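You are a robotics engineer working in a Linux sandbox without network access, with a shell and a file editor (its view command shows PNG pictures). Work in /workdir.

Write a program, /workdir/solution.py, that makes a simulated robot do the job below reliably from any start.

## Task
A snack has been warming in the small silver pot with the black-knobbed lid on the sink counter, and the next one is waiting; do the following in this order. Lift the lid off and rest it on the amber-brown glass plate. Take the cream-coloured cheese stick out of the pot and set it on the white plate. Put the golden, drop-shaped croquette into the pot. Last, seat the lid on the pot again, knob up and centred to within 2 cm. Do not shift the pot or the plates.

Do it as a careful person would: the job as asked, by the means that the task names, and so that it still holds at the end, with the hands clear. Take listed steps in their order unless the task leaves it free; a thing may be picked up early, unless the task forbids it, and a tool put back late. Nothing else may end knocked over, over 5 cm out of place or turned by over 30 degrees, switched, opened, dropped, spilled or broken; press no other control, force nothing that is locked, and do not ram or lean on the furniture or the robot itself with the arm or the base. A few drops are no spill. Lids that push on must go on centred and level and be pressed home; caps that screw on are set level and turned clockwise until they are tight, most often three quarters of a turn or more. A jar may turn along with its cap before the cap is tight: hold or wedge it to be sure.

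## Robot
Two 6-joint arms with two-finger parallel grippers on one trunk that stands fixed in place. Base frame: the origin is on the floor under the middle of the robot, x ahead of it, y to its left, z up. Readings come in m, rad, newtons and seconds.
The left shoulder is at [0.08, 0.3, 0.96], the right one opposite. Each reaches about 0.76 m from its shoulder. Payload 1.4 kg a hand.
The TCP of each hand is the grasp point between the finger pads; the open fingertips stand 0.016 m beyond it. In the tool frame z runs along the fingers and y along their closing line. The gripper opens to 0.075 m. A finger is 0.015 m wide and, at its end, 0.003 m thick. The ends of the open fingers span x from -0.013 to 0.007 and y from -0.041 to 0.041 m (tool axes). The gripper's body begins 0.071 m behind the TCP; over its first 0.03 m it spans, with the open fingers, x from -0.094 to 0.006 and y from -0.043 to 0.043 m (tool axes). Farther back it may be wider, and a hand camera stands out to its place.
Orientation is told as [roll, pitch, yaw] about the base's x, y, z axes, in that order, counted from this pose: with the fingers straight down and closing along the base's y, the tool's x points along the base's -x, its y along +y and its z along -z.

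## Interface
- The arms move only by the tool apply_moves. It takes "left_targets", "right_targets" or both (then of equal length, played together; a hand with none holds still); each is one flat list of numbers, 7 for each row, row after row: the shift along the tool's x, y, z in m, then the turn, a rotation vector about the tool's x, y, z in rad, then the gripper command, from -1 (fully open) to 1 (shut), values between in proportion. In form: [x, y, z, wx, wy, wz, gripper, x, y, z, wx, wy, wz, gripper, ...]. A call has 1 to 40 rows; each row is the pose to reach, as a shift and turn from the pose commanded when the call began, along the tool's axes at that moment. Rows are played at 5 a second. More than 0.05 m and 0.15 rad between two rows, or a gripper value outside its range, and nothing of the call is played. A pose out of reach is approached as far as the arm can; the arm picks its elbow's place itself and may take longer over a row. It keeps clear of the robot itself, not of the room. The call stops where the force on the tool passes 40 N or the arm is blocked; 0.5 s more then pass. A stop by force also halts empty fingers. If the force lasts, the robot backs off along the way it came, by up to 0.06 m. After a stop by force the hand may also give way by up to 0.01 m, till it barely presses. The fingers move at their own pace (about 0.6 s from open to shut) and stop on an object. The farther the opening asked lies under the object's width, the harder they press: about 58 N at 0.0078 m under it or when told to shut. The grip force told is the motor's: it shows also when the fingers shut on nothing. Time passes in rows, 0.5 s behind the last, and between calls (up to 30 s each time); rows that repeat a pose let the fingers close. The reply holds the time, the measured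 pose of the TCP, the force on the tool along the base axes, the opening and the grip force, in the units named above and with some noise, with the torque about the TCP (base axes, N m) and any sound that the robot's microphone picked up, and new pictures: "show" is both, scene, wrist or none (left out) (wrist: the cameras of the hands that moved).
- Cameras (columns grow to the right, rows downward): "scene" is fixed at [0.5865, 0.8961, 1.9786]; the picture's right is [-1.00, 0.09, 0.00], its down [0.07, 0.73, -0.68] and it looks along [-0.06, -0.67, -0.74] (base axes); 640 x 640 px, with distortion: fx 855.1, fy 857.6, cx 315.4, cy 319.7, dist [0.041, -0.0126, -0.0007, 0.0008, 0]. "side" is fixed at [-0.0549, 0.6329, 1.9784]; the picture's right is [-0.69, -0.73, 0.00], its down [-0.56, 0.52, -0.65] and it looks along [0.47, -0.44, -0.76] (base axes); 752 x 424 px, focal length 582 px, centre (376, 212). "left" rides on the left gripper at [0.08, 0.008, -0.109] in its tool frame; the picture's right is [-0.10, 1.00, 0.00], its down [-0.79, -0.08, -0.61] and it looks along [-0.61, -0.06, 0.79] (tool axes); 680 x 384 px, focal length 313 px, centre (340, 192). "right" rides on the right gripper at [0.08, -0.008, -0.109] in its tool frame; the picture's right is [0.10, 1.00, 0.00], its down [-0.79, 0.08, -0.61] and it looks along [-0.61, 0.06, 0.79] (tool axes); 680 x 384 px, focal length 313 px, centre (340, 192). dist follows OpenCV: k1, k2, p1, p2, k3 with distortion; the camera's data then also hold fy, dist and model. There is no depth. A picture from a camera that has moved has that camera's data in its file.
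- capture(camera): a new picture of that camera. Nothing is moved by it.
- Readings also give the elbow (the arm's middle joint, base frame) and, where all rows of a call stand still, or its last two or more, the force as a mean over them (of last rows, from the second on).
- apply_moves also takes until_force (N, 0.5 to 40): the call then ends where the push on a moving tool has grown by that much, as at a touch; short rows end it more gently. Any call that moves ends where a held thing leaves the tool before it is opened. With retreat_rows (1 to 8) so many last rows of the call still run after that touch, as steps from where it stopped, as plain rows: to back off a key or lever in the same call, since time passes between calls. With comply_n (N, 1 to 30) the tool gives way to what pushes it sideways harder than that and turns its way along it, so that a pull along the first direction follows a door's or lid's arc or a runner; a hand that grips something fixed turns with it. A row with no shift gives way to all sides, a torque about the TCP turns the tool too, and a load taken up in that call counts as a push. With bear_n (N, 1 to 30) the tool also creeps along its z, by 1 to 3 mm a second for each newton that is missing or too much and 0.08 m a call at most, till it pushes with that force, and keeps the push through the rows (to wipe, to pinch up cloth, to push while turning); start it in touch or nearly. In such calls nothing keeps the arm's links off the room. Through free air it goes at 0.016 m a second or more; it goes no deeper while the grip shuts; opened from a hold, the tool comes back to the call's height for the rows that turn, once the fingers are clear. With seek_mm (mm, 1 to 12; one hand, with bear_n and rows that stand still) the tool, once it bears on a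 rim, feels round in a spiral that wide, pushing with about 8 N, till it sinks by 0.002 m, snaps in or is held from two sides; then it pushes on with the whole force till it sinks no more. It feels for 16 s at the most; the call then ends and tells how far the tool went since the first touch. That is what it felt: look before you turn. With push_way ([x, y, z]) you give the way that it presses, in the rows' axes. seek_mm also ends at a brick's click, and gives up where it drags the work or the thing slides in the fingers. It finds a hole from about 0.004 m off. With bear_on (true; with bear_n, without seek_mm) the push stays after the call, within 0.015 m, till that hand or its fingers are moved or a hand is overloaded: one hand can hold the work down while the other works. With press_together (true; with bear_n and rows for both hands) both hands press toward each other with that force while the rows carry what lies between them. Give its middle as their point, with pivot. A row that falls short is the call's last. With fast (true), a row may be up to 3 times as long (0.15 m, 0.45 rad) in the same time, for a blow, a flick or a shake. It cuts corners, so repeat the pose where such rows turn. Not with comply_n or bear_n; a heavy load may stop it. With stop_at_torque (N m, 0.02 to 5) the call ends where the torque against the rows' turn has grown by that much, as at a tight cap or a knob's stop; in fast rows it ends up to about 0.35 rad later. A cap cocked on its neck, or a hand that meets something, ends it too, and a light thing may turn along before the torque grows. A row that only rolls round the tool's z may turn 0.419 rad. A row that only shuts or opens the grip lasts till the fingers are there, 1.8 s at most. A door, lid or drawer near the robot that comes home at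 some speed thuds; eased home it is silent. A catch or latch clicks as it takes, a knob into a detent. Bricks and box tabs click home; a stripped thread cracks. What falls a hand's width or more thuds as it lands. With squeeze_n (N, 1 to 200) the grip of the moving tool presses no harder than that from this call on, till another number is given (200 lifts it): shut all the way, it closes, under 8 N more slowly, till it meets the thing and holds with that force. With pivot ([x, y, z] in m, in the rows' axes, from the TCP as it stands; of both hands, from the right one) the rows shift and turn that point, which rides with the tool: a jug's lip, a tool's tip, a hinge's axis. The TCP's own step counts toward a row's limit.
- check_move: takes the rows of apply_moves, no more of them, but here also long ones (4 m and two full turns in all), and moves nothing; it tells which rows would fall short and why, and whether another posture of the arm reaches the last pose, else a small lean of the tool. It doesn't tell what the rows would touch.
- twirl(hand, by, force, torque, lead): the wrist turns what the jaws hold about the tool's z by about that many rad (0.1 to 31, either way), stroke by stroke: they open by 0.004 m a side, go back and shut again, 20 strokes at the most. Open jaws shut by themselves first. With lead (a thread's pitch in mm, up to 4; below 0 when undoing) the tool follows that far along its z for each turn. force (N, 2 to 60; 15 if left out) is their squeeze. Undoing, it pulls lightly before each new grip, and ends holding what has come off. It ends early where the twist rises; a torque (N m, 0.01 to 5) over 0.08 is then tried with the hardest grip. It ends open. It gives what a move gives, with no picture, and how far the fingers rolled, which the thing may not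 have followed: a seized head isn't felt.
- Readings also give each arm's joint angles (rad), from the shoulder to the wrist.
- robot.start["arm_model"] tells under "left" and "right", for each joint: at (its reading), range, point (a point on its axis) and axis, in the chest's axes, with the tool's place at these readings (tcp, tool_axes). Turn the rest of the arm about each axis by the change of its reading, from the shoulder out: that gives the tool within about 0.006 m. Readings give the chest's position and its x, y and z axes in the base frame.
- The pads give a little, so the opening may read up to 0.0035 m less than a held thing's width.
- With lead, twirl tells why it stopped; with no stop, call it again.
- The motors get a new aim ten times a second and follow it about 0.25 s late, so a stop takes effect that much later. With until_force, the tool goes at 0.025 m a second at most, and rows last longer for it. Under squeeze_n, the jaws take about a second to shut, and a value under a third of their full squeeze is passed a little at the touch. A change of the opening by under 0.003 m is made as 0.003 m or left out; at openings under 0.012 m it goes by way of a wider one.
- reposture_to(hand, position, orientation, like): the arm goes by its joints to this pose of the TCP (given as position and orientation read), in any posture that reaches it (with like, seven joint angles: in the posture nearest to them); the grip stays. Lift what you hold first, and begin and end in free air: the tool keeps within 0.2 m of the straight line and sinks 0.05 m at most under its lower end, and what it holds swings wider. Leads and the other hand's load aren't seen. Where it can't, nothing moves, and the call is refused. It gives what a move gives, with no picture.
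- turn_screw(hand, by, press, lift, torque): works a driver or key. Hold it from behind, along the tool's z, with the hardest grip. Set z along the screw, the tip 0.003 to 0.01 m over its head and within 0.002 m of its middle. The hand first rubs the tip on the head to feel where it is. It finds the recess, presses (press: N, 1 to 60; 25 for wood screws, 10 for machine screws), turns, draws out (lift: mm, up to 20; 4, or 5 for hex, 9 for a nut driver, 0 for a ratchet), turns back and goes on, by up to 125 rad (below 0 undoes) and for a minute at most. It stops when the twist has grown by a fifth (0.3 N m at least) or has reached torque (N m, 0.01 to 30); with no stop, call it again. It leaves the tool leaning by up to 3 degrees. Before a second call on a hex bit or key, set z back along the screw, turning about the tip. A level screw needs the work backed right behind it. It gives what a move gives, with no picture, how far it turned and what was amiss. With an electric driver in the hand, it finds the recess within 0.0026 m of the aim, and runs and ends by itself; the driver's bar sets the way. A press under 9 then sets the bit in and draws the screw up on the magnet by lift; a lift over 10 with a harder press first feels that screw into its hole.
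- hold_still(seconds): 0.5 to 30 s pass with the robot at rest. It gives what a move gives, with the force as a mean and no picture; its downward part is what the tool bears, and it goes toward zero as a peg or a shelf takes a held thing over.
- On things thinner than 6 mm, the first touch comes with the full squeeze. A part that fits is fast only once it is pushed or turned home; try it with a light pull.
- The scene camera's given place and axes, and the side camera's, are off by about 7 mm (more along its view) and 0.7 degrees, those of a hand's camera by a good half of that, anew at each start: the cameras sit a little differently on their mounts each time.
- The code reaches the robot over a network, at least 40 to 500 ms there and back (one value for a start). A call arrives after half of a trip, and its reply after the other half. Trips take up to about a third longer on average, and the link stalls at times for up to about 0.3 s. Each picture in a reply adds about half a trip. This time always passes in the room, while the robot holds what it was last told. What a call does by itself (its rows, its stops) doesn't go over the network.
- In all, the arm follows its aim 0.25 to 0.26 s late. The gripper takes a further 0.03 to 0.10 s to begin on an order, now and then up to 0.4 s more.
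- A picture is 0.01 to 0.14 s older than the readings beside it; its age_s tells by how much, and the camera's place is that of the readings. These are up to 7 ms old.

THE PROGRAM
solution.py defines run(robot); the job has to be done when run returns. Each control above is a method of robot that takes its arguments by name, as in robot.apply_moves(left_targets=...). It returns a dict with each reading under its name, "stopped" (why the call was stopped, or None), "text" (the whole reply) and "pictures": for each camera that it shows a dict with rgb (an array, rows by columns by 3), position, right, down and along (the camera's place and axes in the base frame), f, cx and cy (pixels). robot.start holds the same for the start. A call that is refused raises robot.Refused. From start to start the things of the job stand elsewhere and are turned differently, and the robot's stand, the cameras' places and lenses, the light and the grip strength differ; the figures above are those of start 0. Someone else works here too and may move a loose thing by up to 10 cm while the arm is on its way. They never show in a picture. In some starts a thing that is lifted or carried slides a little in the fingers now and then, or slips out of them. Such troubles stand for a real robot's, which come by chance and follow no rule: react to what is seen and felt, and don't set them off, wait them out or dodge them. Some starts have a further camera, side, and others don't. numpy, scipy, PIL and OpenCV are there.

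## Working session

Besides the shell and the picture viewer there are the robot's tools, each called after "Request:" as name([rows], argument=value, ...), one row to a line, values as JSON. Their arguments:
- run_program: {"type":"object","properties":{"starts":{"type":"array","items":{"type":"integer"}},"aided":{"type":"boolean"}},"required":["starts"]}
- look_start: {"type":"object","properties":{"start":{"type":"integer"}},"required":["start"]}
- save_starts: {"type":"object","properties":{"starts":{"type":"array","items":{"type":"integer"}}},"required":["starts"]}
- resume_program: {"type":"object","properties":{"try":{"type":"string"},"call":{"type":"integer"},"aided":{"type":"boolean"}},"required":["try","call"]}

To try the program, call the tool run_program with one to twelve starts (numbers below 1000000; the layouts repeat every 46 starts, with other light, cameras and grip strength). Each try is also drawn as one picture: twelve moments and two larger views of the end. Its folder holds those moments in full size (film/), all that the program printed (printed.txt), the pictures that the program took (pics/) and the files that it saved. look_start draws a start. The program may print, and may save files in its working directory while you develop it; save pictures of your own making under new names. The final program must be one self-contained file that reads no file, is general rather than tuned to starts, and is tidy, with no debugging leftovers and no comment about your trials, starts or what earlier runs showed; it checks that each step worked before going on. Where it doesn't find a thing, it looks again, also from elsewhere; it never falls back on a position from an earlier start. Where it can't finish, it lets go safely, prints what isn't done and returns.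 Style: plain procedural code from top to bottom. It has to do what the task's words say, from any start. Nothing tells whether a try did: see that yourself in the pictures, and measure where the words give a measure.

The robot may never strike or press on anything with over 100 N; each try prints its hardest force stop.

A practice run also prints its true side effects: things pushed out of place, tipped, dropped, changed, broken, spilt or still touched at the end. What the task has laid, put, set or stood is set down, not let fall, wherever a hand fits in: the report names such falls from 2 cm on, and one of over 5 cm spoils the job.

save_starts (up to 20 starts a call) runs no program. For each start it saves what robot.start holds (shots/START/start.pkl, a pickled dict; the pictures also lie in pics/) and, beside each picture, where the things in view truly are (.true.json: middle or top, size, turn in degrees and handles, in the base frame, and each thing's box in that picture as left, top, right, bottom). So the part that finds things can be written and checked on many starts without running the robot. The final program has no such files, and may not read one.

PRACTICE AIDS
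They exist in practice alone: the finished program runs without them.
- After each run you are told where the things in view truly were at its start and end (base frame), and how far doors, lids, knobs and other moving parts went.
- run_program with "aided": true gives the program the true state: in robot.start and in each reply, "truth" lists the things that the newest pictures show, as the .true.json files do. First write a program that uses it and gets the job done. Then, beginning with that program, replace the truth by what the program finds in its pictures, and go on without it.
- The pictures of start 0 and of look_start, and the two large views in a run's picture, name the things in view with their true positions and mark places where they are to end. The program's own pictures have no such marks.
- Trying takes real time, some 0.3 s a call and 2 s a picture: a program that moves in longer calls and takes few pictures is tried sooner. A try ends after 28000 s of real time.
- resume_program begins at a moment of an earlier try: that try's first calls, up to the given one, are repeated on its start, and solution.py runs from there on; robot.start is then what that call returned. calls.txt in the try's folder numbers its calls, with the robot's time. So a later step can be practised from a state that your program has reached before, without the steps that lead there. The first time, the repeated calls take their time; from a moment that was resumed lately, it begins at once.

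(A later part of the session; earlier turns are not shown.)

```bash
cd /workdir && cat src/10_geometry.py src/20_shapes.py src/30_vision.py
```

```text
"""Swap the snacks in the small pot.

The lid goes onto the amber plate, the cheese stick onto the white plate, the croquette into the pot and
the lid back onto the pot. All these things are round about an axis, so each is found by fitting the
outline of its profile to the edges in a picture. The fixed cameras tell roughly where a thing is; the
camera of the working hand measures it just before it is handled and checks the result afterwards.

Lengths are in metres, except in the tables of shapes, which are in millimetres.
"""
from types import SimpleNamespace as Record

import cv2
import numpy as np
from scipy.spatial.transform import Rotation, Slerp

# ---------------------------------------------------------------------------------------------- geometry

UP = np.array([0.0, 0.0, 1.0])


def length(vector):
    return np.linalg.norm(vector, axis=-1)


def unit(vector):
    return vector / np.maximum(length(vector), 1e-12)[..., None]


def level(heading):
    """Horizontal direction(s) for heading(s) about the vertical."""
    return np.stack([np.cos(heading), np.sin(heading), np.zeros_like(heading)], -1)


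def turn(rotation_vector):
    return Rotation.from_rotvec(rotation_vector).as_matrix()


def turn_vector(matrix):
    return Rotation.from_matrix(matrix).as_rotvec()


def angle_between(first, second):
    return np.arctan2(length(np.cross(first, second)), np.sum(first * second, -1))


def turn_onto(start, end):
    """The shortest rotation(s) taking one direction to another."""
    return turn(unit(np.cross(start, end)) * angle_between(start, end)[..., None])


def frame_on(axis):
    """A rotation whose z is the given axis."""
    x = unit(np.cross([0, 1, 0] if abs(axis[1]) < 0.9 else [1, 0, 0], axis))
    return np.column_stack([x, np.cross(axis, x), axis])


def combinations(*ranges):
    return [grid.ravel() for grid in np.meshgrid(*ranges, indexing="ij")]


def stances(tilt, step=360, span=360):
    """Ways to rest with this tilt, a step of heading apart over a span, all in degrees."""
    return [turn(heading * UP) @ turn([0, np.radians(tilt), 0]) for heading in np.radians(np.arange(0, span, step))]


def revolve(profile, count=48):
    """Rings of points for a profile of (radius, height) pairs in millimetres."""
    circle = level(np.linspace(0, 2 * np.pi, count, endpoint=False))
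    return np.concatenate([radius * circle + height * UP for radius, height in profile]) / 1000


# ------------------------------------------------------------------------------------------------ things

COUNTER = 0.92

# Pictures are read as (log brightness, log red/green, log green/blue), each against the picture's own grey.
CHANNELS = np.float32([(1 / 3, 1, 0), (1 / 3, -1, 1), (1 / 3, 0, -1)])
COLOURS = {
    "black": ((-9, -0.25, -0.25), (-0.45, 0.25, 0.25)),
    "silver": ((-0.9, -0.2, -0.2), (9, 0.2, 0.24)),
    "white": ((-0.25, -0.1, -0.02), (9, 0.16, 0.26)),
    "amber": ((-9, 0.16, 0.1), (0.4, 0.9, 1.0)),
    "gold": ((-0.9, 0.06, 0.42), (9, 0.45, 1.1)),
    "shaded gold": ((-9, 0.03, 0.36), (9, 0.45, 1.1)),
    "cream": ((-0.8, -0.08, 0.2), (9, 0.16, 0.55)),
    "shaded cream": ((-9, -0.1, 0.06), (9, 0.22, 0.6)),
}
# How the inside of an outline differs from the outside.
ANY_EDGE, DARKER, YELLOWER, REDDER = (0, 0, 0), (-1, 0, 0), (0.2, -0.3, 1), (0, 1, 1)

HANDLE = np.array([(70, 27, 60), (84, 27, 63), (97, 26, 65), (103, 18, 66), (104, 6, 66)]) / 1000
HANDLE_MIDDLE, HANDLE_HALF_SIZE = np.array([(84, 0, 63), (24, 32, 8)]) / 1000


def part(cloud, samples, colour=None, contrast=ANY_EDGE, band=(-999, 999), facing=None):
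    """A convex piece of a thing. Its outline counts within the band of heights, that of a face while it is on top."""
    return Record(cloud=cloud, samples=samples, colour=colour, contrast=contrast, band=np.array(band) / 1000,
                  facing=facing)


def distance_table(section):
    """Signed distance to a solid of revolution, by millimetres of height (from -150) and radius."""
    solid = np.zeros((300, 200), np.uint8)
    cv2.fillPoly(solid, [np.int32(np.round(section) + [0, 150])], 1)
    outside, inside = (cv2.distanceTransform(mask, cv2.DIST_L2, 5) for mask in (1 - solid, solid))
    return (outside - inside) / 1000


def new_thing(name, height, parts, section, slack, upright=(0,), fallen=(), snack=False, grips=None, **details):
    """Height is that of the thing's origin until it is handled; slack is how far a fit may turn it about its axes."""
    return Record(name=name, height=height, parts=parts, distances=distance_table(section), skin=revolve(section, 12),
                  radius=max(section)[0] / 1000,
                  slack=np.array(slack), upright=stances(*upright), fallen=[stances(*way) for way in fallen],
                  snack=snack, grips=grips,
                  centre=None, axes=np.eye(3), lost=True, handled=False, unchecked=False, missed_at=[],
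                  taken_by=None, **details)


def new_lid():
    dome = [(73, 2), (73, 4), (55, 10), (35, 13), (10, 16.5)]
    stem = [(7.5, 16.5), (7.5, 29)]
    knob = [(10, 29), (16, 33), (15.5, 39), (14, 41)]
    parts = [part(revolve(dome), 70, "silver"), part(revolve(knob), 30, "black", DARKER),
             part(revolve(stem), 12, None, DARKER, (0, 26))]
    return new_thing("lid", COUNTER + 0.0845, parts, [(0, -6), (64, -6), (64, 2)] + dome + stem + knob + [(0, 41)],
                     (0.1, 0.1, 0.001), fallen=[(17, 45), (35, 30)],
                     grips={0.036: 0}, width=0.032, square=False, squeeze=40, tilt_costs=[(0, 0), (4, 4), (10, 99)],
                     seatings=0)


def new_pot():
    wall = [(64, 0), (69.5, 7.5), (69.5, 70)]
    parts = [part(revolve(wall), 80, band=(-1, 69)), part(revolve([(66.5, 75)]), 70, None, DARKER)]
    return new_thing("pot", COUNTER, parts, [(0, 0)] + wall + [(70, 75), (66, 75), (65, 4), (0, 4)],
                     (0.07, 0.07, 0.001), floor=[(60, 4), (61, 67)], brim=0.075, leeway=0.032,
                     falls=[0, 0.005, 0.01, 0.015, 0.022, 0.032], heading=0.0, handle_votes=0.0)


def new_stick():
    corners = np.column_stack(combinations(*[(-1, 1)] * 3))
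    bar = np.vstack([corners * size for size in ((16, 13.5, 37.5), (13.5, 16, 37.5))]) / 1000
    parts = [part(bar, 70, "shaded cream")]
    parts += [part(bar[bar @ side == (bar @ side).max()], 28, "cream", facing=side) for side in (*np.eye(3), *-np.eye(3))]
    return new_thing("cheese stick", COUNTER + 0.0415, parts,
                     [(0, -37.5), (16, -37.5), (16, -12), (16, 12), (16, 37.5), (0, 37.5)], (0.03, 0.03, 0.25),
                     upright=(0, 22.5, 90), fallen=[(90, 15, 180)], snack=True,
                     grips={0.018: 0, 0.024: 1.5, 0.031: 7, 0: 0.5, -0.018: 1}, width=0.032, square=True, squeeze=3,
                     tilt_costs=[(0, 0), (6, 3), (12, 99), (75, 99), (84, 4), (90, 2), (96, 4), (105, 99)])


def new_croquette():
    drop = [(11, -18), (19.5, -12), (22, -4), (20.5, 6), (3, 37)]
    return new_thing("croquette", COUNTER + 0.018, [part(revolve(drop), 50, "gold", YELLOWER)],
                     [(0, -18)] + drop + [(0, 37)], (0.05, 0.05, 0.001), fallen=[(119, 30)], snack=True,
                     grips={0.001: 0, 0.004: 1.5}, width=0.044, square=False, squeeze=3, tilt_costs=[(0, 0), (20, 1), (90, 2), (180, 6)])


def new_plate(name, radius, height, rim):
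    floor = [(0, -15), (0.55 * radius, -15), (radius, 0)]
    return new_thing(name, height, [rim], floor + [(radius + 2, 0), (0.6 * radius, -22), (0, -22)], (0.07, 0.07, 0.001),
                     floor=floor, brim=0.0, leeway=0.04, falls=[0, 0.004])


def new_things():
    return Record(
        lid=new_lid(), pot=new_pot(), stick=new_stick(), croquette=new_croquette(),
        amber=new_plate("amber plate", 90, COUNTER + 0.022, part(revolve([(52, -21), (90.5, 0)]), 70, "amber", REDDER)),
        white=new_plate("white plate", 78, COUNTER + 0.025, part(revolve([(79, 0)]), 70, "white")))


# ------------------------------------------------------------------------------------------------ vision

# Scores of a fit from which it is taken as certain, as good enough to act on, and as worth following up.
SURE, GOOD, LIKELY = 0.55, 0.43, 0.3


def new_view(picture):
    """A picture with its camera; `free` is zero where something is known to stand in the way."""
    rgb = cv2.GaussianBlur(np.float32(picture["rgb"]), (0, 0), 0.7) + 6
    image = np.log(rgb) @ CHANNELS
    image[..., 0] -= np.percentile(image[..., 0], 70)
    image[..., 1:] -= np.percentile(image[image[..., 0] > -0.3, 1:], 25, axis=0)
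    return Record(rgb=rgb, image=image, free=np.ones(rgb.shape[:2], np.float32),
                  origin=np.array(picture["position"], float),
                  axes=Rotation.from_matrix([picture["right"], picture["down"], picture["along"]]).as_matrix(),
                  focal=np.array([picture["f"], picture.get("fy", picture["f"])]),
                  middle=np.array([picture["cx"], picture["cy"]]) - 0.5,
                  distortion=picture.get("dist"))


def project(view, points):
    local = (points - view.origin) @ view.axes.T
    depth = np.maximum(local[..., 2], 0.01)
    x, y = local[..., 0] / depth, local[..., 1] / depth
    if view.distortion is not None:
        k1, k2, p1, p2, k3 = view.distortion
        square = np.minimum(x * x + y * y, 1)
        gain = 1 + square * (k1 + square * (k2 + square * k3))
        x, y = (x * gain + 2 * p1 * x * y + p2 * (square + 2 * x * x),
                y * gain + 2 * p2 * x * y + p1 * (square + 2 * y * y))
    return np.stack([x, y], -1) * view.focal + view.middle


def sample(image, pixels):
    return cv2.remap(image, np.float32(pixels), None, cv2.INTER_LINEAR, borderMode=cv2.BORDER_CONSTANT)


def silhouette(view, clouds):
    """The pixels covered by convex clouds of points."""
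    covered = np.zeros(view.free.shape, np.uint8)
    for cloud in clouds:
        cv2.fillConvexPoly(covered, cv2.convexHull(np.int32(project(view, cloud).round())), 1)
    return covered


def without(view, covered, border=2):
    """The view with these pixels left out."""
    covered = cv2.dilate(covered, np.ones((2 * border + 1,) * 2, np.uint8))
    return Record(**{**vars(view), "free": view.free * (covered == 0)})


def outline(view, piece, centre, axes):
    """Evenly spaced points of a part's outline, relative to the centre, and their normals in the picture."""
    cloud = piece.cloud @ axes.T
    pixels = project(view, centre + cloud)
    hull = cv2.convexHull(np.float32(pixels), returnPoints=False)[:, 0]
    after = np.append(hull[1:], hull[0])
    sides = pixels[after] - pixels[hull]
    spans = length(sides) + 1e-9
    ends = np.cumsum(spans)
    stops = (np.arange(piece.samples) + 0.5) / piece.samples * ends[-1]
    side = np.searchsorted(ends, stops)
    back = ((ends[side] - stops) / spans[side])[:, None]
    points = back * cloud[hull[side]] + (1 - back) * cloud[after[side]]
    counted = (points @ axes[:, 2] > piece.band[0]) & (points @ axes[:, 2] < piece.band[1])
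    return points[counted], (sides[:, ::-1] * [1, -1] / spans[:, None])[side[counted]]


def outlines(view, parts, centre, axes):
    """Each part that shows in this pose, with its outline."""
    for piece in parts:
        if piece.facing is not None:
            normal = axes @ piece.facing
            if normal[2] < 0.65 or normal @ unit(view.origin - centre - axes @ piece.cloud[0]) < 0.1:
                continue
        points, normals = outline(view, piece, centre, axes)
        if len(points):
            yield piece, points, normals


def colour_match(values, colour):
    low, high = np.float32(COLOURS[colour])
    return np.exp(-length((values - np.clip(values, low, high)) / np.float32([0.25, 0.07, 0.07])) ** 2)


def colour_share(view, colour, rings):
    """For each outline in the picture, the share of its inside that has the colour."""
    if colour is None:
        return 1.0
    middle = rings.mean(1, keepdims=True)
    pixels = middle + (rings - middle) * np.resize([0.8, 0.6, 0.35], rings.shape[1])[:, None]
    match, free = colour_match(sample(view.image, pixels), colour), sample(view.free, pixels)
    return (match * free).sum(1) / np.maximum(free.sum(1), 0.2 * free.shape[1])


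def colour_patches(view, colour, radius, reach):
    """For each pixel, how clearly a patch of this colour and about this radius lies within reach of it."""
    if colour is None:
        return np.zeros_like(view.free)
    match = colour_match(view.image, colour) * view.free
    inner, outer = (cv2.blur(match, (int(span * radius) | 1,) * 2) for span in (1.4, 6))
    return cv2.dilate(inner - 0.7 * outer, np.ones((int(2 * reach) | 1,) * 2, np.uint8))


def edge_field(view, contrast, blur):
    """Smoothed directions of the picture's edges; with ANY_EDGE their angles are doubled to drop the sign."""
    across, down = (cv2.Sobel(view.image, cv2.CV_32F, *order) / 8 for order in ((1, 0), (0, 1)))
    free = view.free[..., None]
    if contrast == ANY_EDGE:
        weights = np.float32([1, 2, 2])
        terms = (across ** 2 - down ** 2, 2 * across * down, across ** 2 + down ** 2)
        tensor = cv2.GaussianBlur(np.dstack([term @ weights for term in terms]), (0, 0), 0.8)
        tensor = cv2.GaussianBlur(tensor / (tensor[..., 2:] + 0.03 ** 2) * free, (0, 0), blur)
        return np.float32(tensor[..., :2] / (tensor[..., 2:] + 0.35 / blur))
    weights = np.float32(contrast)
    slope = cv2.GaussianBlur(np.dstack([across @ weights, down @ weights]) * free, (0, 0), blur)
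    return np.float32(-slope / np.hypot(length(slope), 0.1 / blur)[..., None])


def rough_scores(view, fields, parts, centre, axes, shifts, turns):
    """How well the shape matches when it is shifted and turned a little in each of many ways."""
    agreement, count, tint = np.zeros(len(shifts)), 1e-9, 1.0
    for piece, points, normals in outlines(view, parts, centre, axes):
        pixels = project(view, centre + shifts[:, None] + points @ turns.transpose(0, 2, 1))
        if piece.contrast == ANY_EDGE:
            normals = np.column_stack([normals[:, 0] ** 2 - normals[:, 1] ** 2, 2 * normals.prod(1)])
        agreement += (sample(fields[piece.contrast], pixels) * normals).sum((1, 2))
        count += 0.7 * sample(view.free, pixels).sum(1) + 0.3 * len(points)
        tint *= colour_share(view, piece.colour, pixels[:, ::2])
    return agreement / count * tint


def scan(view, fields, parts, near, spread, ways, radius, step):
    """Rough matches, best first, at the likeliest spots within a horizontal and a vertical spread around a place."""
    cell = 16 * step
    rows, columns = view.free.shape
    u, v, distance = combinations(np.arange(0, columns + cell / 2, cell), np.arange(-cell, rows + cell / 2, cell),
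                                  length(near - view.origin) * 1.06 ** np.arange(-16, 17))
    rays = np.column_stack([(np.column_stack([u, v]) - view.middle) / view.focal, np.ones(len(u))])
    anchors = view.origin + distance[:, None] * unit(rays @ view.axes)
    offsets = np.column_stack(combinations(*[np.arange(-7.5, 8) * step] * 2)) / view.focal @ view.axes[:2]

    def within(points, margin):
        away = points - near
        return (length(away[:, :2]) < spread[0] + margin) & (abs(away[:, 2]) < spread[1] + margin)

    anchors, most = anchors[within(anchors, 0.7 * distance * cell / view.focal[0])], 2400 // int(len(ways) ** 1.25)
    if len(anchors) > most:
        u, v = np.int32(np.clip(project(view, anchors), 0, (columns - 1, rows - 1))).T
        promise = colour_patches(view, parts[-1].colour, radius, radius + cell / 2)[v, u]
        anchors = anchors[np.argsort(0.1 * length((anchors - near) / np.repeat(spread, (2, 1))) - promise)[:most]]
    matches = []
    for anchor in anchors:
        depth = (anchor - view.origin) @ view.axes[2]
        shifts = depth * offsets[within(anchor + depth * offsets, 0.02 * depth)]
        for axes in ways if len(shifts) else ():
            scores = rough_scores(view, fields, parts, anchor, axes, shifts, np.eye(3)[None])
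            matches.append(Record(score=scores.max(), centre=anchor + shifts[scores.argmax()], axes=axes))
    return sorted(matches, key=lambda match: -match.score)


def home_in(view, fields, parts, match, size, slack):
    """Improve a rough match by drawing ever closer variations of its place and stance."""
    sight = match.centre - view.origin
    shifts = frame_on(unit(sight)).T * [[0.12 * size], [0.12 * size], [0.06 * length(sight)]]
    turns = (match.axes * slack).T
    random = np.random.default_rng(0)
    mean, covariance, centre, axes = np.zeros(6), np.eye(6), match.centre, match.axes
    for _ in range(6):
        drawn = random.multivariate_normal(mean, covariance, 300)
        change = drawn - mean
        scores = rough_scores(view, fields, parts, centre, axes, change[:, :3] @ shifts, turn(change[:, 3:] @ turns))
        best = drawn[np.argsort(-scores * np.exp(-0.02 * length(drawn[:, 3:]) ** 2))[:20]]
        mean, covariance = best[:8].mean(0), np.cov(best.T) + 0.1 * covariance
        centre, axes = match.centre + mean[:3] @ shifts, turn(mean[3:] @ turns) @ match.axes
    return centre, axes


def nearest_edges(view, pixels, normals, contrast, reach):
    """For each point of an outline: the offset of the best edge along its normal, and that edge's quality."""
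    steps = np.arange(-np.ceil(reach) - 2, np.ceil(reach) + 3)
    lines = pixels[:, None] + steps[:, None] * normals[:, None]
    tangents = (normals[:, ::-1] * [1, -1])[:, None]
    strips = np.array([sample(view.rgb, lines + shift * tangents) for shift in (-1.5, 0, 1.5)])
    before, middle, after = strips / (strips.mean((0, 2))[:, None] + 1) @ CHANNELS
    values = (before + middle + after) / 3
    across, along = (values[:, :-2] - values[:, 2:]) / 2, (before - after)[:, 2:-2] / 3
    if contrast == ANY_EDGE:
        across, along = length(across * [1, 1.5, 1.5]), length(along * [1, 1.5, 1.5])
    else:
        across, along = np.maximum(across @ contrast, 0), along @ contrast
    free = sample(view.free, lines) > 0.99
    free = free[:, :-4] & free[:, 4:]
    inner, strength, outer, steps = across[:, :-2], across[:, 1:-1], across[:, 2:], steps[2:-2]
    power = strength ** 2
    quality = power / (power + 0.03 ** 2) * power / (power + 2 * along ** 2 + 1e-9)
    quality *= (strength >= inner) & (strength > outer) & free
    best = np.arange(len(pixels)), np.argmax(quality * strength ** 0.3 * np.exp(-(steps / reach) ** 2), 1)
    fraction = np.clip(0.5 * (inner - outer) / np.minimum(inner - 2 * strength + outer, -1e-6), -0.5, 0.5)
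    return (steps + fraction)[best], quality[best], free[:, len(steps) // 2]


def fit(view, parts, centre, axes, expected, reaches):
    """Pull the shape's outline onto the picture's edges; the score tells how much of it is borne out."""
    stiffness = expected.give ** -2.0
    for reach in reaches:
        traced, tint = [], 1.0
        for piece, points, normals in outlines(view, parts, centre, axes):
            pixels = project(view, centre + points)
            traced.append((points, normals, pixels, *nearest_edges(view, pixels, normals, piece.contrast, reach)))
            tint *= np.mean(colour_share(view, piece.colour, pixels[None]))
        if not traced:
            return Record(centre=centre, axes=axes, expected=expected, shown=0.0, score=0.0)
        points, normals, pixels, offsets, quality, visible = map(np.concatenate, zip(*traced))
        slopes = np.column_stack([((project(view, centre + points + 1e-4 * motion) - pixels) * normals).sum(1) / 1e-4
                                  for motion in (*np.eye(3), *np.cross(axes.T[:, None], points))])
        pull = stiffness * np.append(expected.centre - centre, turn_vector(axes.T @ expected.axes))
        change = np.zeros(6)
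        for scale in np.maximum(reach / np.array([1, 2, 3]), 0.6):
            weighted = slopes.T * quality / (1 + ((offsets - slopes @ change) / scale) ** 2) ** 2
            change = np.linalg.solve(weighted @ slopes + np.diag(stiffness), weighted @ offsets + pull)
        centre, axes = centre + change[:3], axes @ turn(change[3:])
    borne_out = quality * visible * np.exp(-((offsets - slopes @ change) / 1.3) ** 2)
    return Record(centre=centre, axes=axes, expected=expected, shown=visible.mean(),
                  score=tint * borne_out.mean() / max(visible.mean(), 0.35))


def best_of(fits):
    return max(fits, key=lambda found: found.score)


def find(view, parts, near, spread, ways, slack):
    """The best fit of a shape around a place, turned by about the slack at most from one of the given ways."""
    size, distance = max(abs(piece.cloud[:, :2]).max() for piece in parts), length(near - view.origin)
    radius = size / distance * view.focal[0]
    step = float(np.clip(radius / 20, 1.5 if len(ways) < 5 else max(1.5, radius / 8), 5))
    fields = {contrast: edge_field(view, contrast, step) for contrast in {piece.contrast for piece in parts}}
    give = np.append(np.repeat(spread, (2, 1)) / 6, slack / 2)
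    reaches, tried = (step + 1.5, 3, 2, 1.5), []
    best = fit(view, parts, near, ways[0], Record(centre=near, axes=ways[0], give=give), reaches)
    for match in [best, *scan(view, fields, parts, near, spread, ways, radius, step)]:
        pixel = project(view, match.centre)
        if sum(length(pixel - other) < 4 * step for other in tried) < 3:
            tried.append(pixel)
            best = best_of([best, fit(view, parts, *home_in(view, fields, parts, match, size, slack),
                                      Record(centre=near, axes=match.axes, give=give), reaches)])
        if len(tried) >= (7 if best.score > SURE else 20) + len(ways) // 2:
            break
    for shift in np.random.default_rng(0).normal(size=(16, 3)) * [0.04 * size, 0.04 * size, 0.03 * distance]:
        centre = best.centre + frame_on(unit(best.centre - view.origin)) @ shift
        best = best_of([best, fit(view, parts, centre, best.axes, best.expected, reaches)])
    return best
```

```bash
cd /workdir && cat src/40_arms.py src/50_planning.py
```

```text
# -------------------------------------------------------------------------------------------------- arms

OPEN, GRASP_ROOM, RELEASE_ROOM = 0.075, 0.015, 0.01
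# The point of the tool that is brought to the middle of what it grips.
PINCH = np.array([-0.001, 0.0, 0.006])
RESTING_PLACE, RESTING_PITCH = np.array([0.2, 0.0, 0.14]), 0.55
FINGERS_DOWN = np.diag([-1.0, 1.0, -1.0])
SHOULDER_OFFSET, UPPER_ARM, FOREARM, WRIST_LINK, ELBOW_OFFSET = 0.02, 0.264, 0.2523, 0.0738, 0.2401
WRIST_TO_TCP = np.array([0.0438, 0.0, 0.1666])
LONGEST_SPAN = 0.511
LEAD_LIMITS = (-0.008, -0.008, -0.008), (0.008, 0.008, 0.018)
# The hand truly stands turned against its readings by a small twist about this point of the tool.
TWIST_PIVOT = np.array([0.066, 0.0, -0.11])
# Along a finger: the tool's z, the x of its back and its thickness. Its front lies at x = 6.
FINGER = np.array([(-60, -58, 27), (-35, -40, 18), (-9, -25, 7.7), (8, -13, 4.3), (16.8, -5, 2.7)])


def hand_axes(heading, pitch):
    """Tool axes with the fingers swung forward from straight down by the pitch, closing horizontally."""
    return turn(np.multiply.outer(heading, UP)) @ turn(np.multiply.outer(pitch, [0, -1, 0])) @ FINGERS_DOWN


def twisted(position, axes, twist):
    turned = axes @ turn(twist)
    return position + (axes - turned) @ TWIST_PIVOT, turned


def true_pose(arm):
    return twisted(*arm.reading, arm.twist)


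def bearing(arm, point):
    return np.arctan2(point[1] - arm.base[1], point[0] - arm.base[0])


def take_readings(arm, reply):
    arm.reading = (np.array(reply[arm.side + "_position"], float),
                   Rotation.from_euler("xyz", reply[arm.side + "_orientation"]).as_matrix() @ FINGERS_DOWN)
    arm.gap = reply[arm.side + "_finger_gap"]


def new_arm(start, side):
    arm = Record(side=side, base=np.array([0.06, 0.3 if side == "left" else -0.3, 0.96]), opening=OPEN, load=None,
                 twist=np.zeros(3), twist_doubt=np.diag(np.radians([2.5, 3.5, 3.5]) ** 2), mounts=[], parked=False)
    take_readings(arm, start)
    position, axes = arm.command = arm.goal = arm.reading
    view = new_view(start["pictures"][side])
    arm.lens_origin, arm.lens_axes = (view.origin - position) @ axes, view.axes @ axes
    return arm


def spare_reach(arm, positions, axes):
    """How much farther the arm could stretch in each pose; negative where it cannot take the pose."""
    positions, axes = twisted(positions, axes, -arm.twist)
    wrist = positions - axes @ WRIST_TO_TCP - arm.base
    outward, fingers = unit(wrist * [1, 1, 0]), axes[..., 2]
    pitch = np.arctan2((fingers * outward).sum(-1), -fingers[..., 2])
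    ahead = length(wrist[..., :2]) - SHOULDER_OFFSET - WRIST_LINK * np.sin(pitch)
    above = wrist[..., 2] + WRIST_LINK * np.cos(pitch)
    span = np.hypot(ahead, above)
    elbow = np.arccos(np.clip((span ** 2 - UPPER_ARM ** 2 - FOREARM ** 2) / (2 * UPPER_ARM * FOREARM), -1, 1))
    shoulder = np.arctan2(ahead, above) - np.arctan2(FOREARM * np.sin(elbow), UPPER_ARM + FOREARM * np.cos(elbow))
    wrist_bend = np.pi - pitch - shoulder - elbow - ELBOW_OFFSET
    wrist_swing = (fingers * np.cross(UP, outward)).sum(-1)
    roll = angle_between(-np.cos(pitch)[..., None] * outward - np.sin(pitch)[..., None] * UP, axes[..., 0])
    allowed = (elbow < 2.7) & (shoulder > -1.4) & (abs(wrist_bend) < 1.48) & (abs(wrist_swing) < 0.9) & (roll < 1.98)
    return np.where(allowed, LONGEST_SPAN - span, -1.0)


def leaned_into_reach(arm, positions, axes):
    """The same tool axes, swung outward just as far as each position needs."""
    hinges = np.cross(unit((positions - arm.base) * [1, 1, 0]), UP)
    leaned, pending = axes.copy(), np.arange(len(axes))
    for angle in np.radians(np.arange(0, 60)):
        trial = turn(angle * hinges[pending]) @ axes[pending]
        reached = spare_reach(arm, positions[pending], trial) > 0.003
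        leaned[pending[reached]] = trial[reached]
        pending = pending[~reached]
        if not len(pending):
            break
    return leaned


def play(job, arm, positions, axes, **options):
    """Send one row for each pose. Raises RuntimeError if the move is cut short."""
    for first in range(0, len(positions), 40):
        origin, frame = arm.command
        places, turns = positions[first:first + 40], axes[first:first + 40]
        rows = np.column_stack([(places - origin) @ frame, turn_vector(frame.T @ turns),
                                np.full(len(places), 1 - 2 * arm.opening / OPEN)])
        reply = job.robot.apply_moves(**{arm.side + "_targets": rows.ravel().tolist()}, **options)
        take_readings(arm, reply)
        arm.command = places[-1], turns[-1]
        if reply["stopped"] or "out of reach" in reply["text"]:
            arm.command = arm.goal = arm.reading
            if not reply["stopped"]:  # a stop makes the measured pose the commanded one; here it has to be asked for
                job.robot.reposture_to(hand=arm.side, position=reply[arm.side + "_position"],
                                       orientation=reply[arm.side + "_orientation"],
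                                       like=reply[arm.side + "_joint angles"])
            raise RuntimeError(reply["stopped"] or f"a pose was out of the {arm.side} hand's reach")


def follow(job, arm, positions, axes, pace):
    """Move smoothly through true poses, by at most `pace` a row."""
    positions, axes = twisted(np.array(positions), np.array(axes), -arm.twist)
    arm.goal, arm.parked = (positions[-1], axes[-1]), False
    positions, turns = np.vstack([arm.command[0], positions]), Rotation.from_matrix([arm.command[1], *axes])
    legs = np.maximum(length(np.diff(positions, axis=0)) / pace, (turns[:-1].inv() * turns[1:]).magnitude() / 0.11)
    marks = np.append(0, np.cumsum(legs + 1e-6))
    share = np.linspace(0, 1, int(1.5 * marks[-1]) + 3)[1:]
    stops = np.minimum(share ** 2 * (3 - 2 * share), 1) * marks[-1]
    play(job, arm, np.column_stack([np.interp(stops, marks, values) for values in positions.T]),
         Slerp(marks, turns)(stops).as_matrix())


def settle(job, arm, position, tolerance=0.002):
    """The soft joints stick short of their command: lead it on in small pulses until the hand is at the position."""
    axes = arm.goal[1]
    goal = position - (true_pose(arm)[0] - arm.reading[0])
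    arm.goal, lead = (goal, axes), arm.command[0] - goal
    for _ in range(7):
        miss = goal - arm.reading[0]
        last, lead = lead, np.clip(lead + 0.85 * miss, *LEAD_LIMITS)
        if length((lead - last) * [1, 1, 0.8]) < 0.85 * tolerance:
            return
        play(job, arm, goal + np.outer([1, 1, 0.5], lead), np.array([axes] * 3))


def set_opening(job, arm, opening, rows=3, **options):
    arm.opening = opening
    play(job, arm, np.array([arm.command[0]] * rows), np.array([arm.command[1]] * rows), **options)


# ---------------------------------------------------------------------------------------------- planning

COST_LIMIT = 45.0


def distance_to(thing, points):
    local = (points - thing.centre) @ thing.axes
    height, radius = 1000 * local[..., 2] + 150.5, 1000 * np.hypot(local[..., 0], local[..., 1])
    return thing.distances[np.int32(np.clip(height, 0, 299)), np.int32(np.minimum(radius, 199))]


def distance_to_handles(pot, points):
    beyond = abs(abs((points - pot.centre) @ turn(pot.heading * UP)) - HANDLE_MIDDLE) - HANDLE_HALF_SIZE
    return length(np.maximum(beyond, 0))


def finger_edges(gap, heights):
    """Points on the three long edges of each finger, in the tool's frame."""
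    back, thickness = (np.interp(heights, FINGER[:, 0], FINGER[:, column]) for column in (1, 2))
    front, inside = np.full(len(heights), 6), np.full(len(heights), 500 * gap)
    edges = np.vstack([np.column_stack([x, y, heights])
                       for x, y in ((front, inside), (front, inside + thickness), (back, inside))]) / 1000
    return [edges, edges * [1, -1, 1]]


def hand_spheres(arm, gap):
    """Centres and radii of spheres that stand for the fingers, the hand's front, and the camera on its stalk."""
    camera = arm.lens_origin - 0.006 * arm.lens_axes[2]
    groups = [(np.vstack(finger_edges(gap, np.linspace(-60, 16.8, 14))), 0.0),
              (np.column_stack(combinations([-0.012], [-0.03, 0, 0.03], np.arange(-0.22, -0.07, 0.02))), 0.02),
              (np.linspace(camera * [0, 1, 1], camera, 6), 0.008), (camera[None], 0.018)]
    return np.vstack([centres for centres, _ in groups]), np.concatenate([[r] * len(centres) for centres, r in groups])


def clearance(job, arm, positions, axes, gaps, carried=None, cargo=np.zeros((0, 3))):
    """For each pose, the least distance from the hand and its cargo points to the counter and the things on it."""
    shut, radii = hand_spheres(arm, 0.0)
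    spreads = hand_spheres(arm, 1.0)[0] - shut
    points = positions[:, None] + np.vstack([shut, cargo]) @ axes.transpose(0, 2, 1)
    points[:, :len(shut)] += np.reshape(gaps, (-1, 1, 1)) * spreads @ axes.transpose(0, 2, 1)
    points[:, :len(shut), 2] += 0.004 * (shut[:, 2] > -0.01)  # the fingertips may come close to a floor
    room = points[..., 2] - COUNTER
    for thing in vars(job.things).values():
        if thing.centre is not None and thing is not carried and length(positions - thing.centre).min() < 0.36:
            room = np.minimum(room, distance_to(thing, points))
            if thing is job.things.pot:
                room = np.minimum(room, distance_to_handles(thing, points))
    return (room - np.append(radii, np.zeros(len(cargo)))).min(1)


def cheapest_pose(job, arm, positions, axes, gaps, costs, carried=None, limit=COST_LIMIT):
    """The pose that best combines its own cost, room to spare and an easy stretch; None if none is under the limit."""
    spare = spare_reach(arm, positions, axes)
    possible = (spare > 0) & (positions[:, 2] + axes[:, 2] @ arm.lens_origin > COUNTER + 0.015)
    costs = np.where(possible, costs + (np.maximum(0.016 - spare, 0) / 0.01) ** 2, np.inf)
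    gaps, order, best = np.broadcast_to(gaps, len(costs)), np.argsort(costs), None
    for first in range(0, len(order), 200):
        batch = order[first:first + 200]
        batch = batch[costs[batch] < limit]
        if not len(batch):
            break
        room = clearance(job, arm, positions[batch], axes[batch], gaps[batch], carried)
        totals = np.where(room > 0.002, costs[batch] + (np.maximum(0.012 - room, 0) / 0.004) ** 2, np.inf)
        if totals.min() < limit:
            limit, index = totals.min(), batch[totals.argmin()]
            best = Record(arm=arm, position=positions[index], axes=axes[index], gap=gaps[index], cost=limit)
    return best


def rolled_hands(heading, swerves, pitches, rolls):
    """Tool axes for all combinations of these angles in degrees, with a cost for the awkward ones."""
    swerves, pitches, rolls = np.radians(combinations(swerves, pitches, rolls))
    return hand_axes(heading + swerves, pitches) @ turn(np.outer(rolls, UP)), (swerves / 0.4) ** 2 + (rolls / 0.8) ** 2


def grasp_options(job, arm, thing):
    """For each pitch and each place along the thing, the best grasp that closes about across its axis."""
    axis = thing.axes[:, 2]
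    for pitch in range(12, 90, 4):
        axes, costs = rolled_hands(bearing(arm, thing.centre), range(-48, 49, 6), [pitch], range(-100, 101, 5))
        closing = abs(axes[..., 1] @ thing.axes)
        across = closing[:, 2] < 0.5
        axes, costs, closing = axes[across], costs[across], closing[across]
        widths = thing.width * (0.2 + 0.8 * closing.sum(1) if thing.square else 1 + closing[:, 2])
        costs += ((pitch - 30) / 45) ** 2 + 20 * closing[:, 2] + (widths - thing.width) / 0.008
        for grip_at, grip_cost in thing.grips.items():
            grasp = cheapest_pose(job, arm, thing.centre + grip_at * axis - axes @ PINCH, axes,
                                  np.minimum(widths + GRASP_ROOM, OPEN),
                                  costs + grip_cost + 60 * abs(grip_at) * length(axis[:2]))
            if grasp:
                yield Record(grip_at=grip_at, **vars(grasp))


def load_of(thing, position, axes, gap):
    """The thing as it lies in the frame of a tool with this pose."""
    return Record(thing=thing, centre=(thing.centre - position) @ axes, axes=axes.T @ thing.axes, gap=gap)


def load_skin(load):
    return load.centre + load.thing.skin @ load.axes.T


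def spots_on(target, thing, outward):
    """Where the thing may be set down, relative to the target's centre, and the cost of each spot."""
    if not target.parts:
        return target.spots, target.spot_costs
    ring = target.leeway * level(outward + np.arange(8) * np.pi / 4)
    spots = np.vstack([np.zeros(3), ring / 2, ring]) if thing.snack else np.zeros((1, 3))
    return spots, (length(spots) / 0.028) ** 2


def new_stopover(job, thing, taker):
    """Free spots of the counter, among the things that stand on it, from which the taker can lift the thing."""
    others = [other for other in vars(job.things).values() if other is not thing]
    feet = np.vstack([other.centre + 0.5 * other.skin for other in others + [thing]])
    border = cv2.convexHull(np.float32(feet[:, :2]))
    spots = np.column_stack(combinations(np.arange(0.2, 0.8, 0.015), np.arange(-0.3, 0.3, 0.015), [COUNTER]))
    spots = spots[[cv2.pointPolygonTest(border, (x, y), False) >= 0 for x, y, _ in spots]]
    if not len(spots):
        return None
    axes = hand_axes(bearing(taker, spots.T), np.full(len(spots), 1.1))
    cargo = (thing.skin * [1, 1, 0]) @ hand_axes(0.0, 1.1)
    room = clearance(job, taker, spots + 0.07 * UP, axes, OPEN, thing, cargo)
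    beside = np.min([length((spots - other.centre)[:, :2]) - other.radius for other in others], 0)
    stretch = np.max([length(spots - arm.base) for arm in job.arms], 0)
    costs = np.where((room > 0.012) & (beside > thing.radius + 0.03), (stretch - stretch.min()) / 0.04, np.inf)
    best = np.argsort(costs)[:20]
    return Record(name="counter", parts=[], lost=False, centre=spots[best[0]], spots=spots[best] - spots[best[0]],
                  spot_costs=costs[best], floor=[(0, 0)], brim=0.0, falls=[0])


def plan_placing(job, arm, load, target, limit=COST_LIMIT):
    """The best pose of the hand in which its load rests on the target, or hangs as near over it as the hand allows."""
    thing, outward, axis = load.thing, bearing(arm, target.centre), load.axes[:, 2]
    free, costs = rolled_hands(outward, range(-40, 41, 8), range(10, 90, 4), [-80, -40, 0, 40, 80])
    pointing = free @ axis
    squared = unit(np.where(abs(pointing[:, 2:]) > 0.7, pointing * UP, pointing * [1, 1, 0]))
    close = angle_between(pointing, squared) < 0.4
    axes = np.concatenate([free, (turn_onto(pointing, squared) @ free)[close]])
    tilts = np.degrees(angle_between(axes @ axis, UP))
    costs = np.append(costs, costs[close]) + np.interp(tilts, *np.transpose(thing.tilt_costs))
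    cheap = np.argsort(costs)[:max(np.sum(costs < limit), 1)]
    distinct = cheap[np.unique(np.round(axes[cheap] / 0.04).reshape(-1, 9), axis=0, return_index=True)[1]]
    axes, costs = axes[distinct], costs[distinct]

    spots, spot_costs = spots_on(target, thing, outward)
    falls = target.falls if thing.snack else [0]
    skins = thing.skin @ load.axes.T @ axes.transpose(0, 2, 1) + spots[:, None, None]
    floor = np.interp(1000 * np.hypot(skins[..., 0], skins[..., 1]), *np.transpose(target.floor)) / 1000
    heights = (floor - skins[..., 2]).max(-1)
    fall, spot, way = combinations(falls, range(len(spots)), range(len(axes)))
    perched = heights[spot, way] - heights[0, way]
    costs = costs[way] + spot_costs[spot] + (fall / 0.008) ** 2 + perched / 0.001
    positions = target.centre + spots[spot] + np.outer(heights[spot, way] + fall, UP) - (axes @ load.centre)[way]
    cheap = costs < limit
    return cheapest_pose(job, arm, positions[cheap], axes[way[cheap]], load.gap + RELEASE_ROOM, costs[cheap], thing, limit)


def plan_grasp(job, arms, thing, target, limits=(7, 14, COST_LIMIT)):
    """The grasp that serves best both to take the thing and to set it down on the target; None if there is none."""
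    options = sorted((grasp for arm in arms for grasp in grasp_options(job, arm, thing)), key=lambda grasp: grasp.cost)
    best = None
    for limit in limits:
        for grasp in options:
            load = load_of(thing, grasp.position, grasp.axes, grasp.gap - GRASP_ROOM)
            placing = grasp.cost < limit and plan_placing(job, grasp.arm, load, target, limit - grasp.cost)
            if placing:
                best, limit = grasp, grasp.cost + placing.cost
        if best:
            break
    return best


def nearest_arm(job, thing):
    return min(job.arms, key=lambda arm: length(thing.centre - arm.base))


def plan_route(job, thing, target):
    """Which hand takes the thing where: to the target, or to a stopover if only the other hand reaches that well."""
    giver, taker = nearest_arm(job, thing), nearest_arm(job, target)
    grasp = plan_grasp(job, job.arms, thing, target, (7, 14))
    if not grasp and giver is not taker:
        stopover = new_stopover(job, thing, taker)
        if stopover and length(stopover.centre - taker.base) < length(thing.centre - taker.base) - 0.06:
            if plan_grasp(job, [giver], thing, stopover):
                return giver, stopover
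    grasp = grasp or plan_grasp(job, job.arms, thing, target, (22, COST_LIMIT))
    return grasp.arm if grasp else giver, target


def way_out(job, thing):
    """The shortest slide that frees the thing from under a plate's rim or a handle of the pot; mostly none."""
    pot, plates = job.things.pot, (job.things.amber, job.things.white)
    beside = [other for other in (pot, *plates) if length((thing.centre - other.centre)[:2]) > other.radius]
    rising = thing.centre + thing.parts[0].cloud @ thing.axes.T + np.arange(0.008, 0.08, 0.004)[:, None, None] * UP
    distances, headings = combinations(np.arange(0, 0.11, 0.008), np.arange(24) * np.pi / 12)
    for slide in distances[:, None] * level(headings) if len(beside) == 3 else ():
        rooms = [distance_to(other, rising + slide) for other in beside] + [distance_to_handles(pot, rising + slide)]
        if np.min(rooms) > (0.006 if slide.any() else 0.002):
            return slide
    return np.zeros(3)


def ramped(line, heights):
    """Heights along a track, raised so that a ramp and a short level stretch lead up to each of them."""
    return (heights - np.maximum(length((line[:, None] - line)[..., :2]) - 0.03, 0)).max(1)


def travel(job, arm, position, axes):
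    """Go to a pose along a straight track, rising over whatever stands in the way. A load is carried low."""
    start, start_axes = twisted(*arm.goal, arm.twist)
    count = int(max(length(position - start) / 0.015, length(turn_vector(start_axes.T @ axes)) / 0.1)) + 2
    line = np.linspace(start, position, count)
    if arm.load:
        low = np.array([start[2], *[line[:, 2].min()] * (count - 2), position[2]])
        line[:, 2] = np.minimum(line[:, 2], ramped(line, low))
    turns = Slerp([0, 1], Rotation.from_matrix([start_axes, axes]))(np.linspace(0, 1, count)).as_matrix()
    index, lift = combinations(np.arange(count), np.arange(0, 0.2, 0.01))
    raised = line[index] + lift[:, None] * UP
    cargo = (arm.load.thing, load_skin(arm.load)) if arm.load else ()
    room = clearance(job, arm, raised, leaned_into_reach(arm, raised, turns[index]), max(arm.gap, arm.opening), *cargo)
    room = room.reshape(count, -1)
    wanted = np.minimum.reduce([np.full(count, 0.022), room[0, 0] - 0.003 + 0.4 * length(line - start),
                                room[-1, 0] - 0.003 + 0.4 * length(line - position)])
    lifts = ((room < wanted[:, None]) * (lift.reshape(count, -1) + 0.01)).max(1)
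    raised = line + ramped(line, lifts)[:, None] * UP
    follow(job, arm, [*raised, position], [*leaned_into_reach(arm, raised, turns), axes], 0.025 if arm.load else 0.04)


def shift_straight(job, arm, position, axes):
    """Go slowly along a straight line, with the fingers swung outward only where the reach demands it."""
    line = np.linspace(twisted(*arm.goal, arm.twist)[0], position, 7)[1:]
    follow(job, arm, line, [*leaned_into_reach(arm, line[:-1], np.array([axes] * 5)), axes], 0.012)


def reachable_pose(arm, position, axes):
    return position, leaned_into_reach(arm, position[None], axes[None])[0]


def withdraw(job, arm):
    """Draw the fingers back and up, along the line that leaves them the most room."""
    position, axes = true_pose(arm)
    ways = unit(np.outer([0.3, 0.7, 1.5, 4], UP) - axes[:, 2])
    lines = position + np.linspace(0.005, 0.065, 7)[:, None] * ways[:, None]
    rooms = [clearance(job, arm, line, leaned_into_reach(arm, line, np.array([axes] * 7)), arm.gap) for line in lines]
    end = lines[np.minimum(rooms, 0.015).sum(1).argmax(), -1]
    shift_straight(job, arm, *reachable_pose(arm, end + 0.01 * UP, axes))


def viewpoint(job, arm, point, distance, slope, swerve=0.0):
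    """A free pose from which the hand's camera sees the point from about this distance and downward slope."""
    distances, slopes = combinations(distance + np.arange(-0.04, 0.6, 0.02), np.radians(np.arange(10, 76, 3)))
    heading = bearing(arm, point) + swerve
    lenses = point - distances[:, None] * (np.outer(np.cos(slopes), level(heading)) - np.outer(np.sin(slopes), UP))
    axes = hand_axes(heading, np.radians(66) - slopes)
    positions = lenses - axes @ arm.lens_origin
    usable = (spare_reach(arm, positions, axes) > 0.008) & (clearance(job, arm, positions, axes, OPEN) > 0.035)
    if not usable.any():
        raise RuntimeError(f"the {arm.side} hand finds no place to look from")
    best = np.where(usable, ((distances - distance) / 0.1) ** 2 + ((slopes - slope) / 0.2) ** 2, np.inf).argmin()
    return positions[best], axes[best]


def raise_over_counter(job, arm):
    """Bring the hand up close to the body, clear of the counter's edge, and then to its resting place."""
    position = arm.reading[0]
    heading = bearing(arm, position)
    risen = arm.base + min(length((position - arm.base)[:2]), 0.3) * level(heading) + 0.09 * UP
    if position[2] < risen[2]:
        follow(job, arm, *zip(reachable_pose(arm, risen, hand_axes(heading, 0.3))), 0.04)
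    follow(job, arm, [arm.base + RESTING_PLACE], [hand_axes(0.0, RESTING_PITCH)], 0.04)
    arm.parked = True


def park(job, arm):
    if not arm.parked:
        travel(job, arm, arm.base + RESTING_PLACE, hand_axes(0.0, RESTING_PITCH))
        arm.parked = True
```

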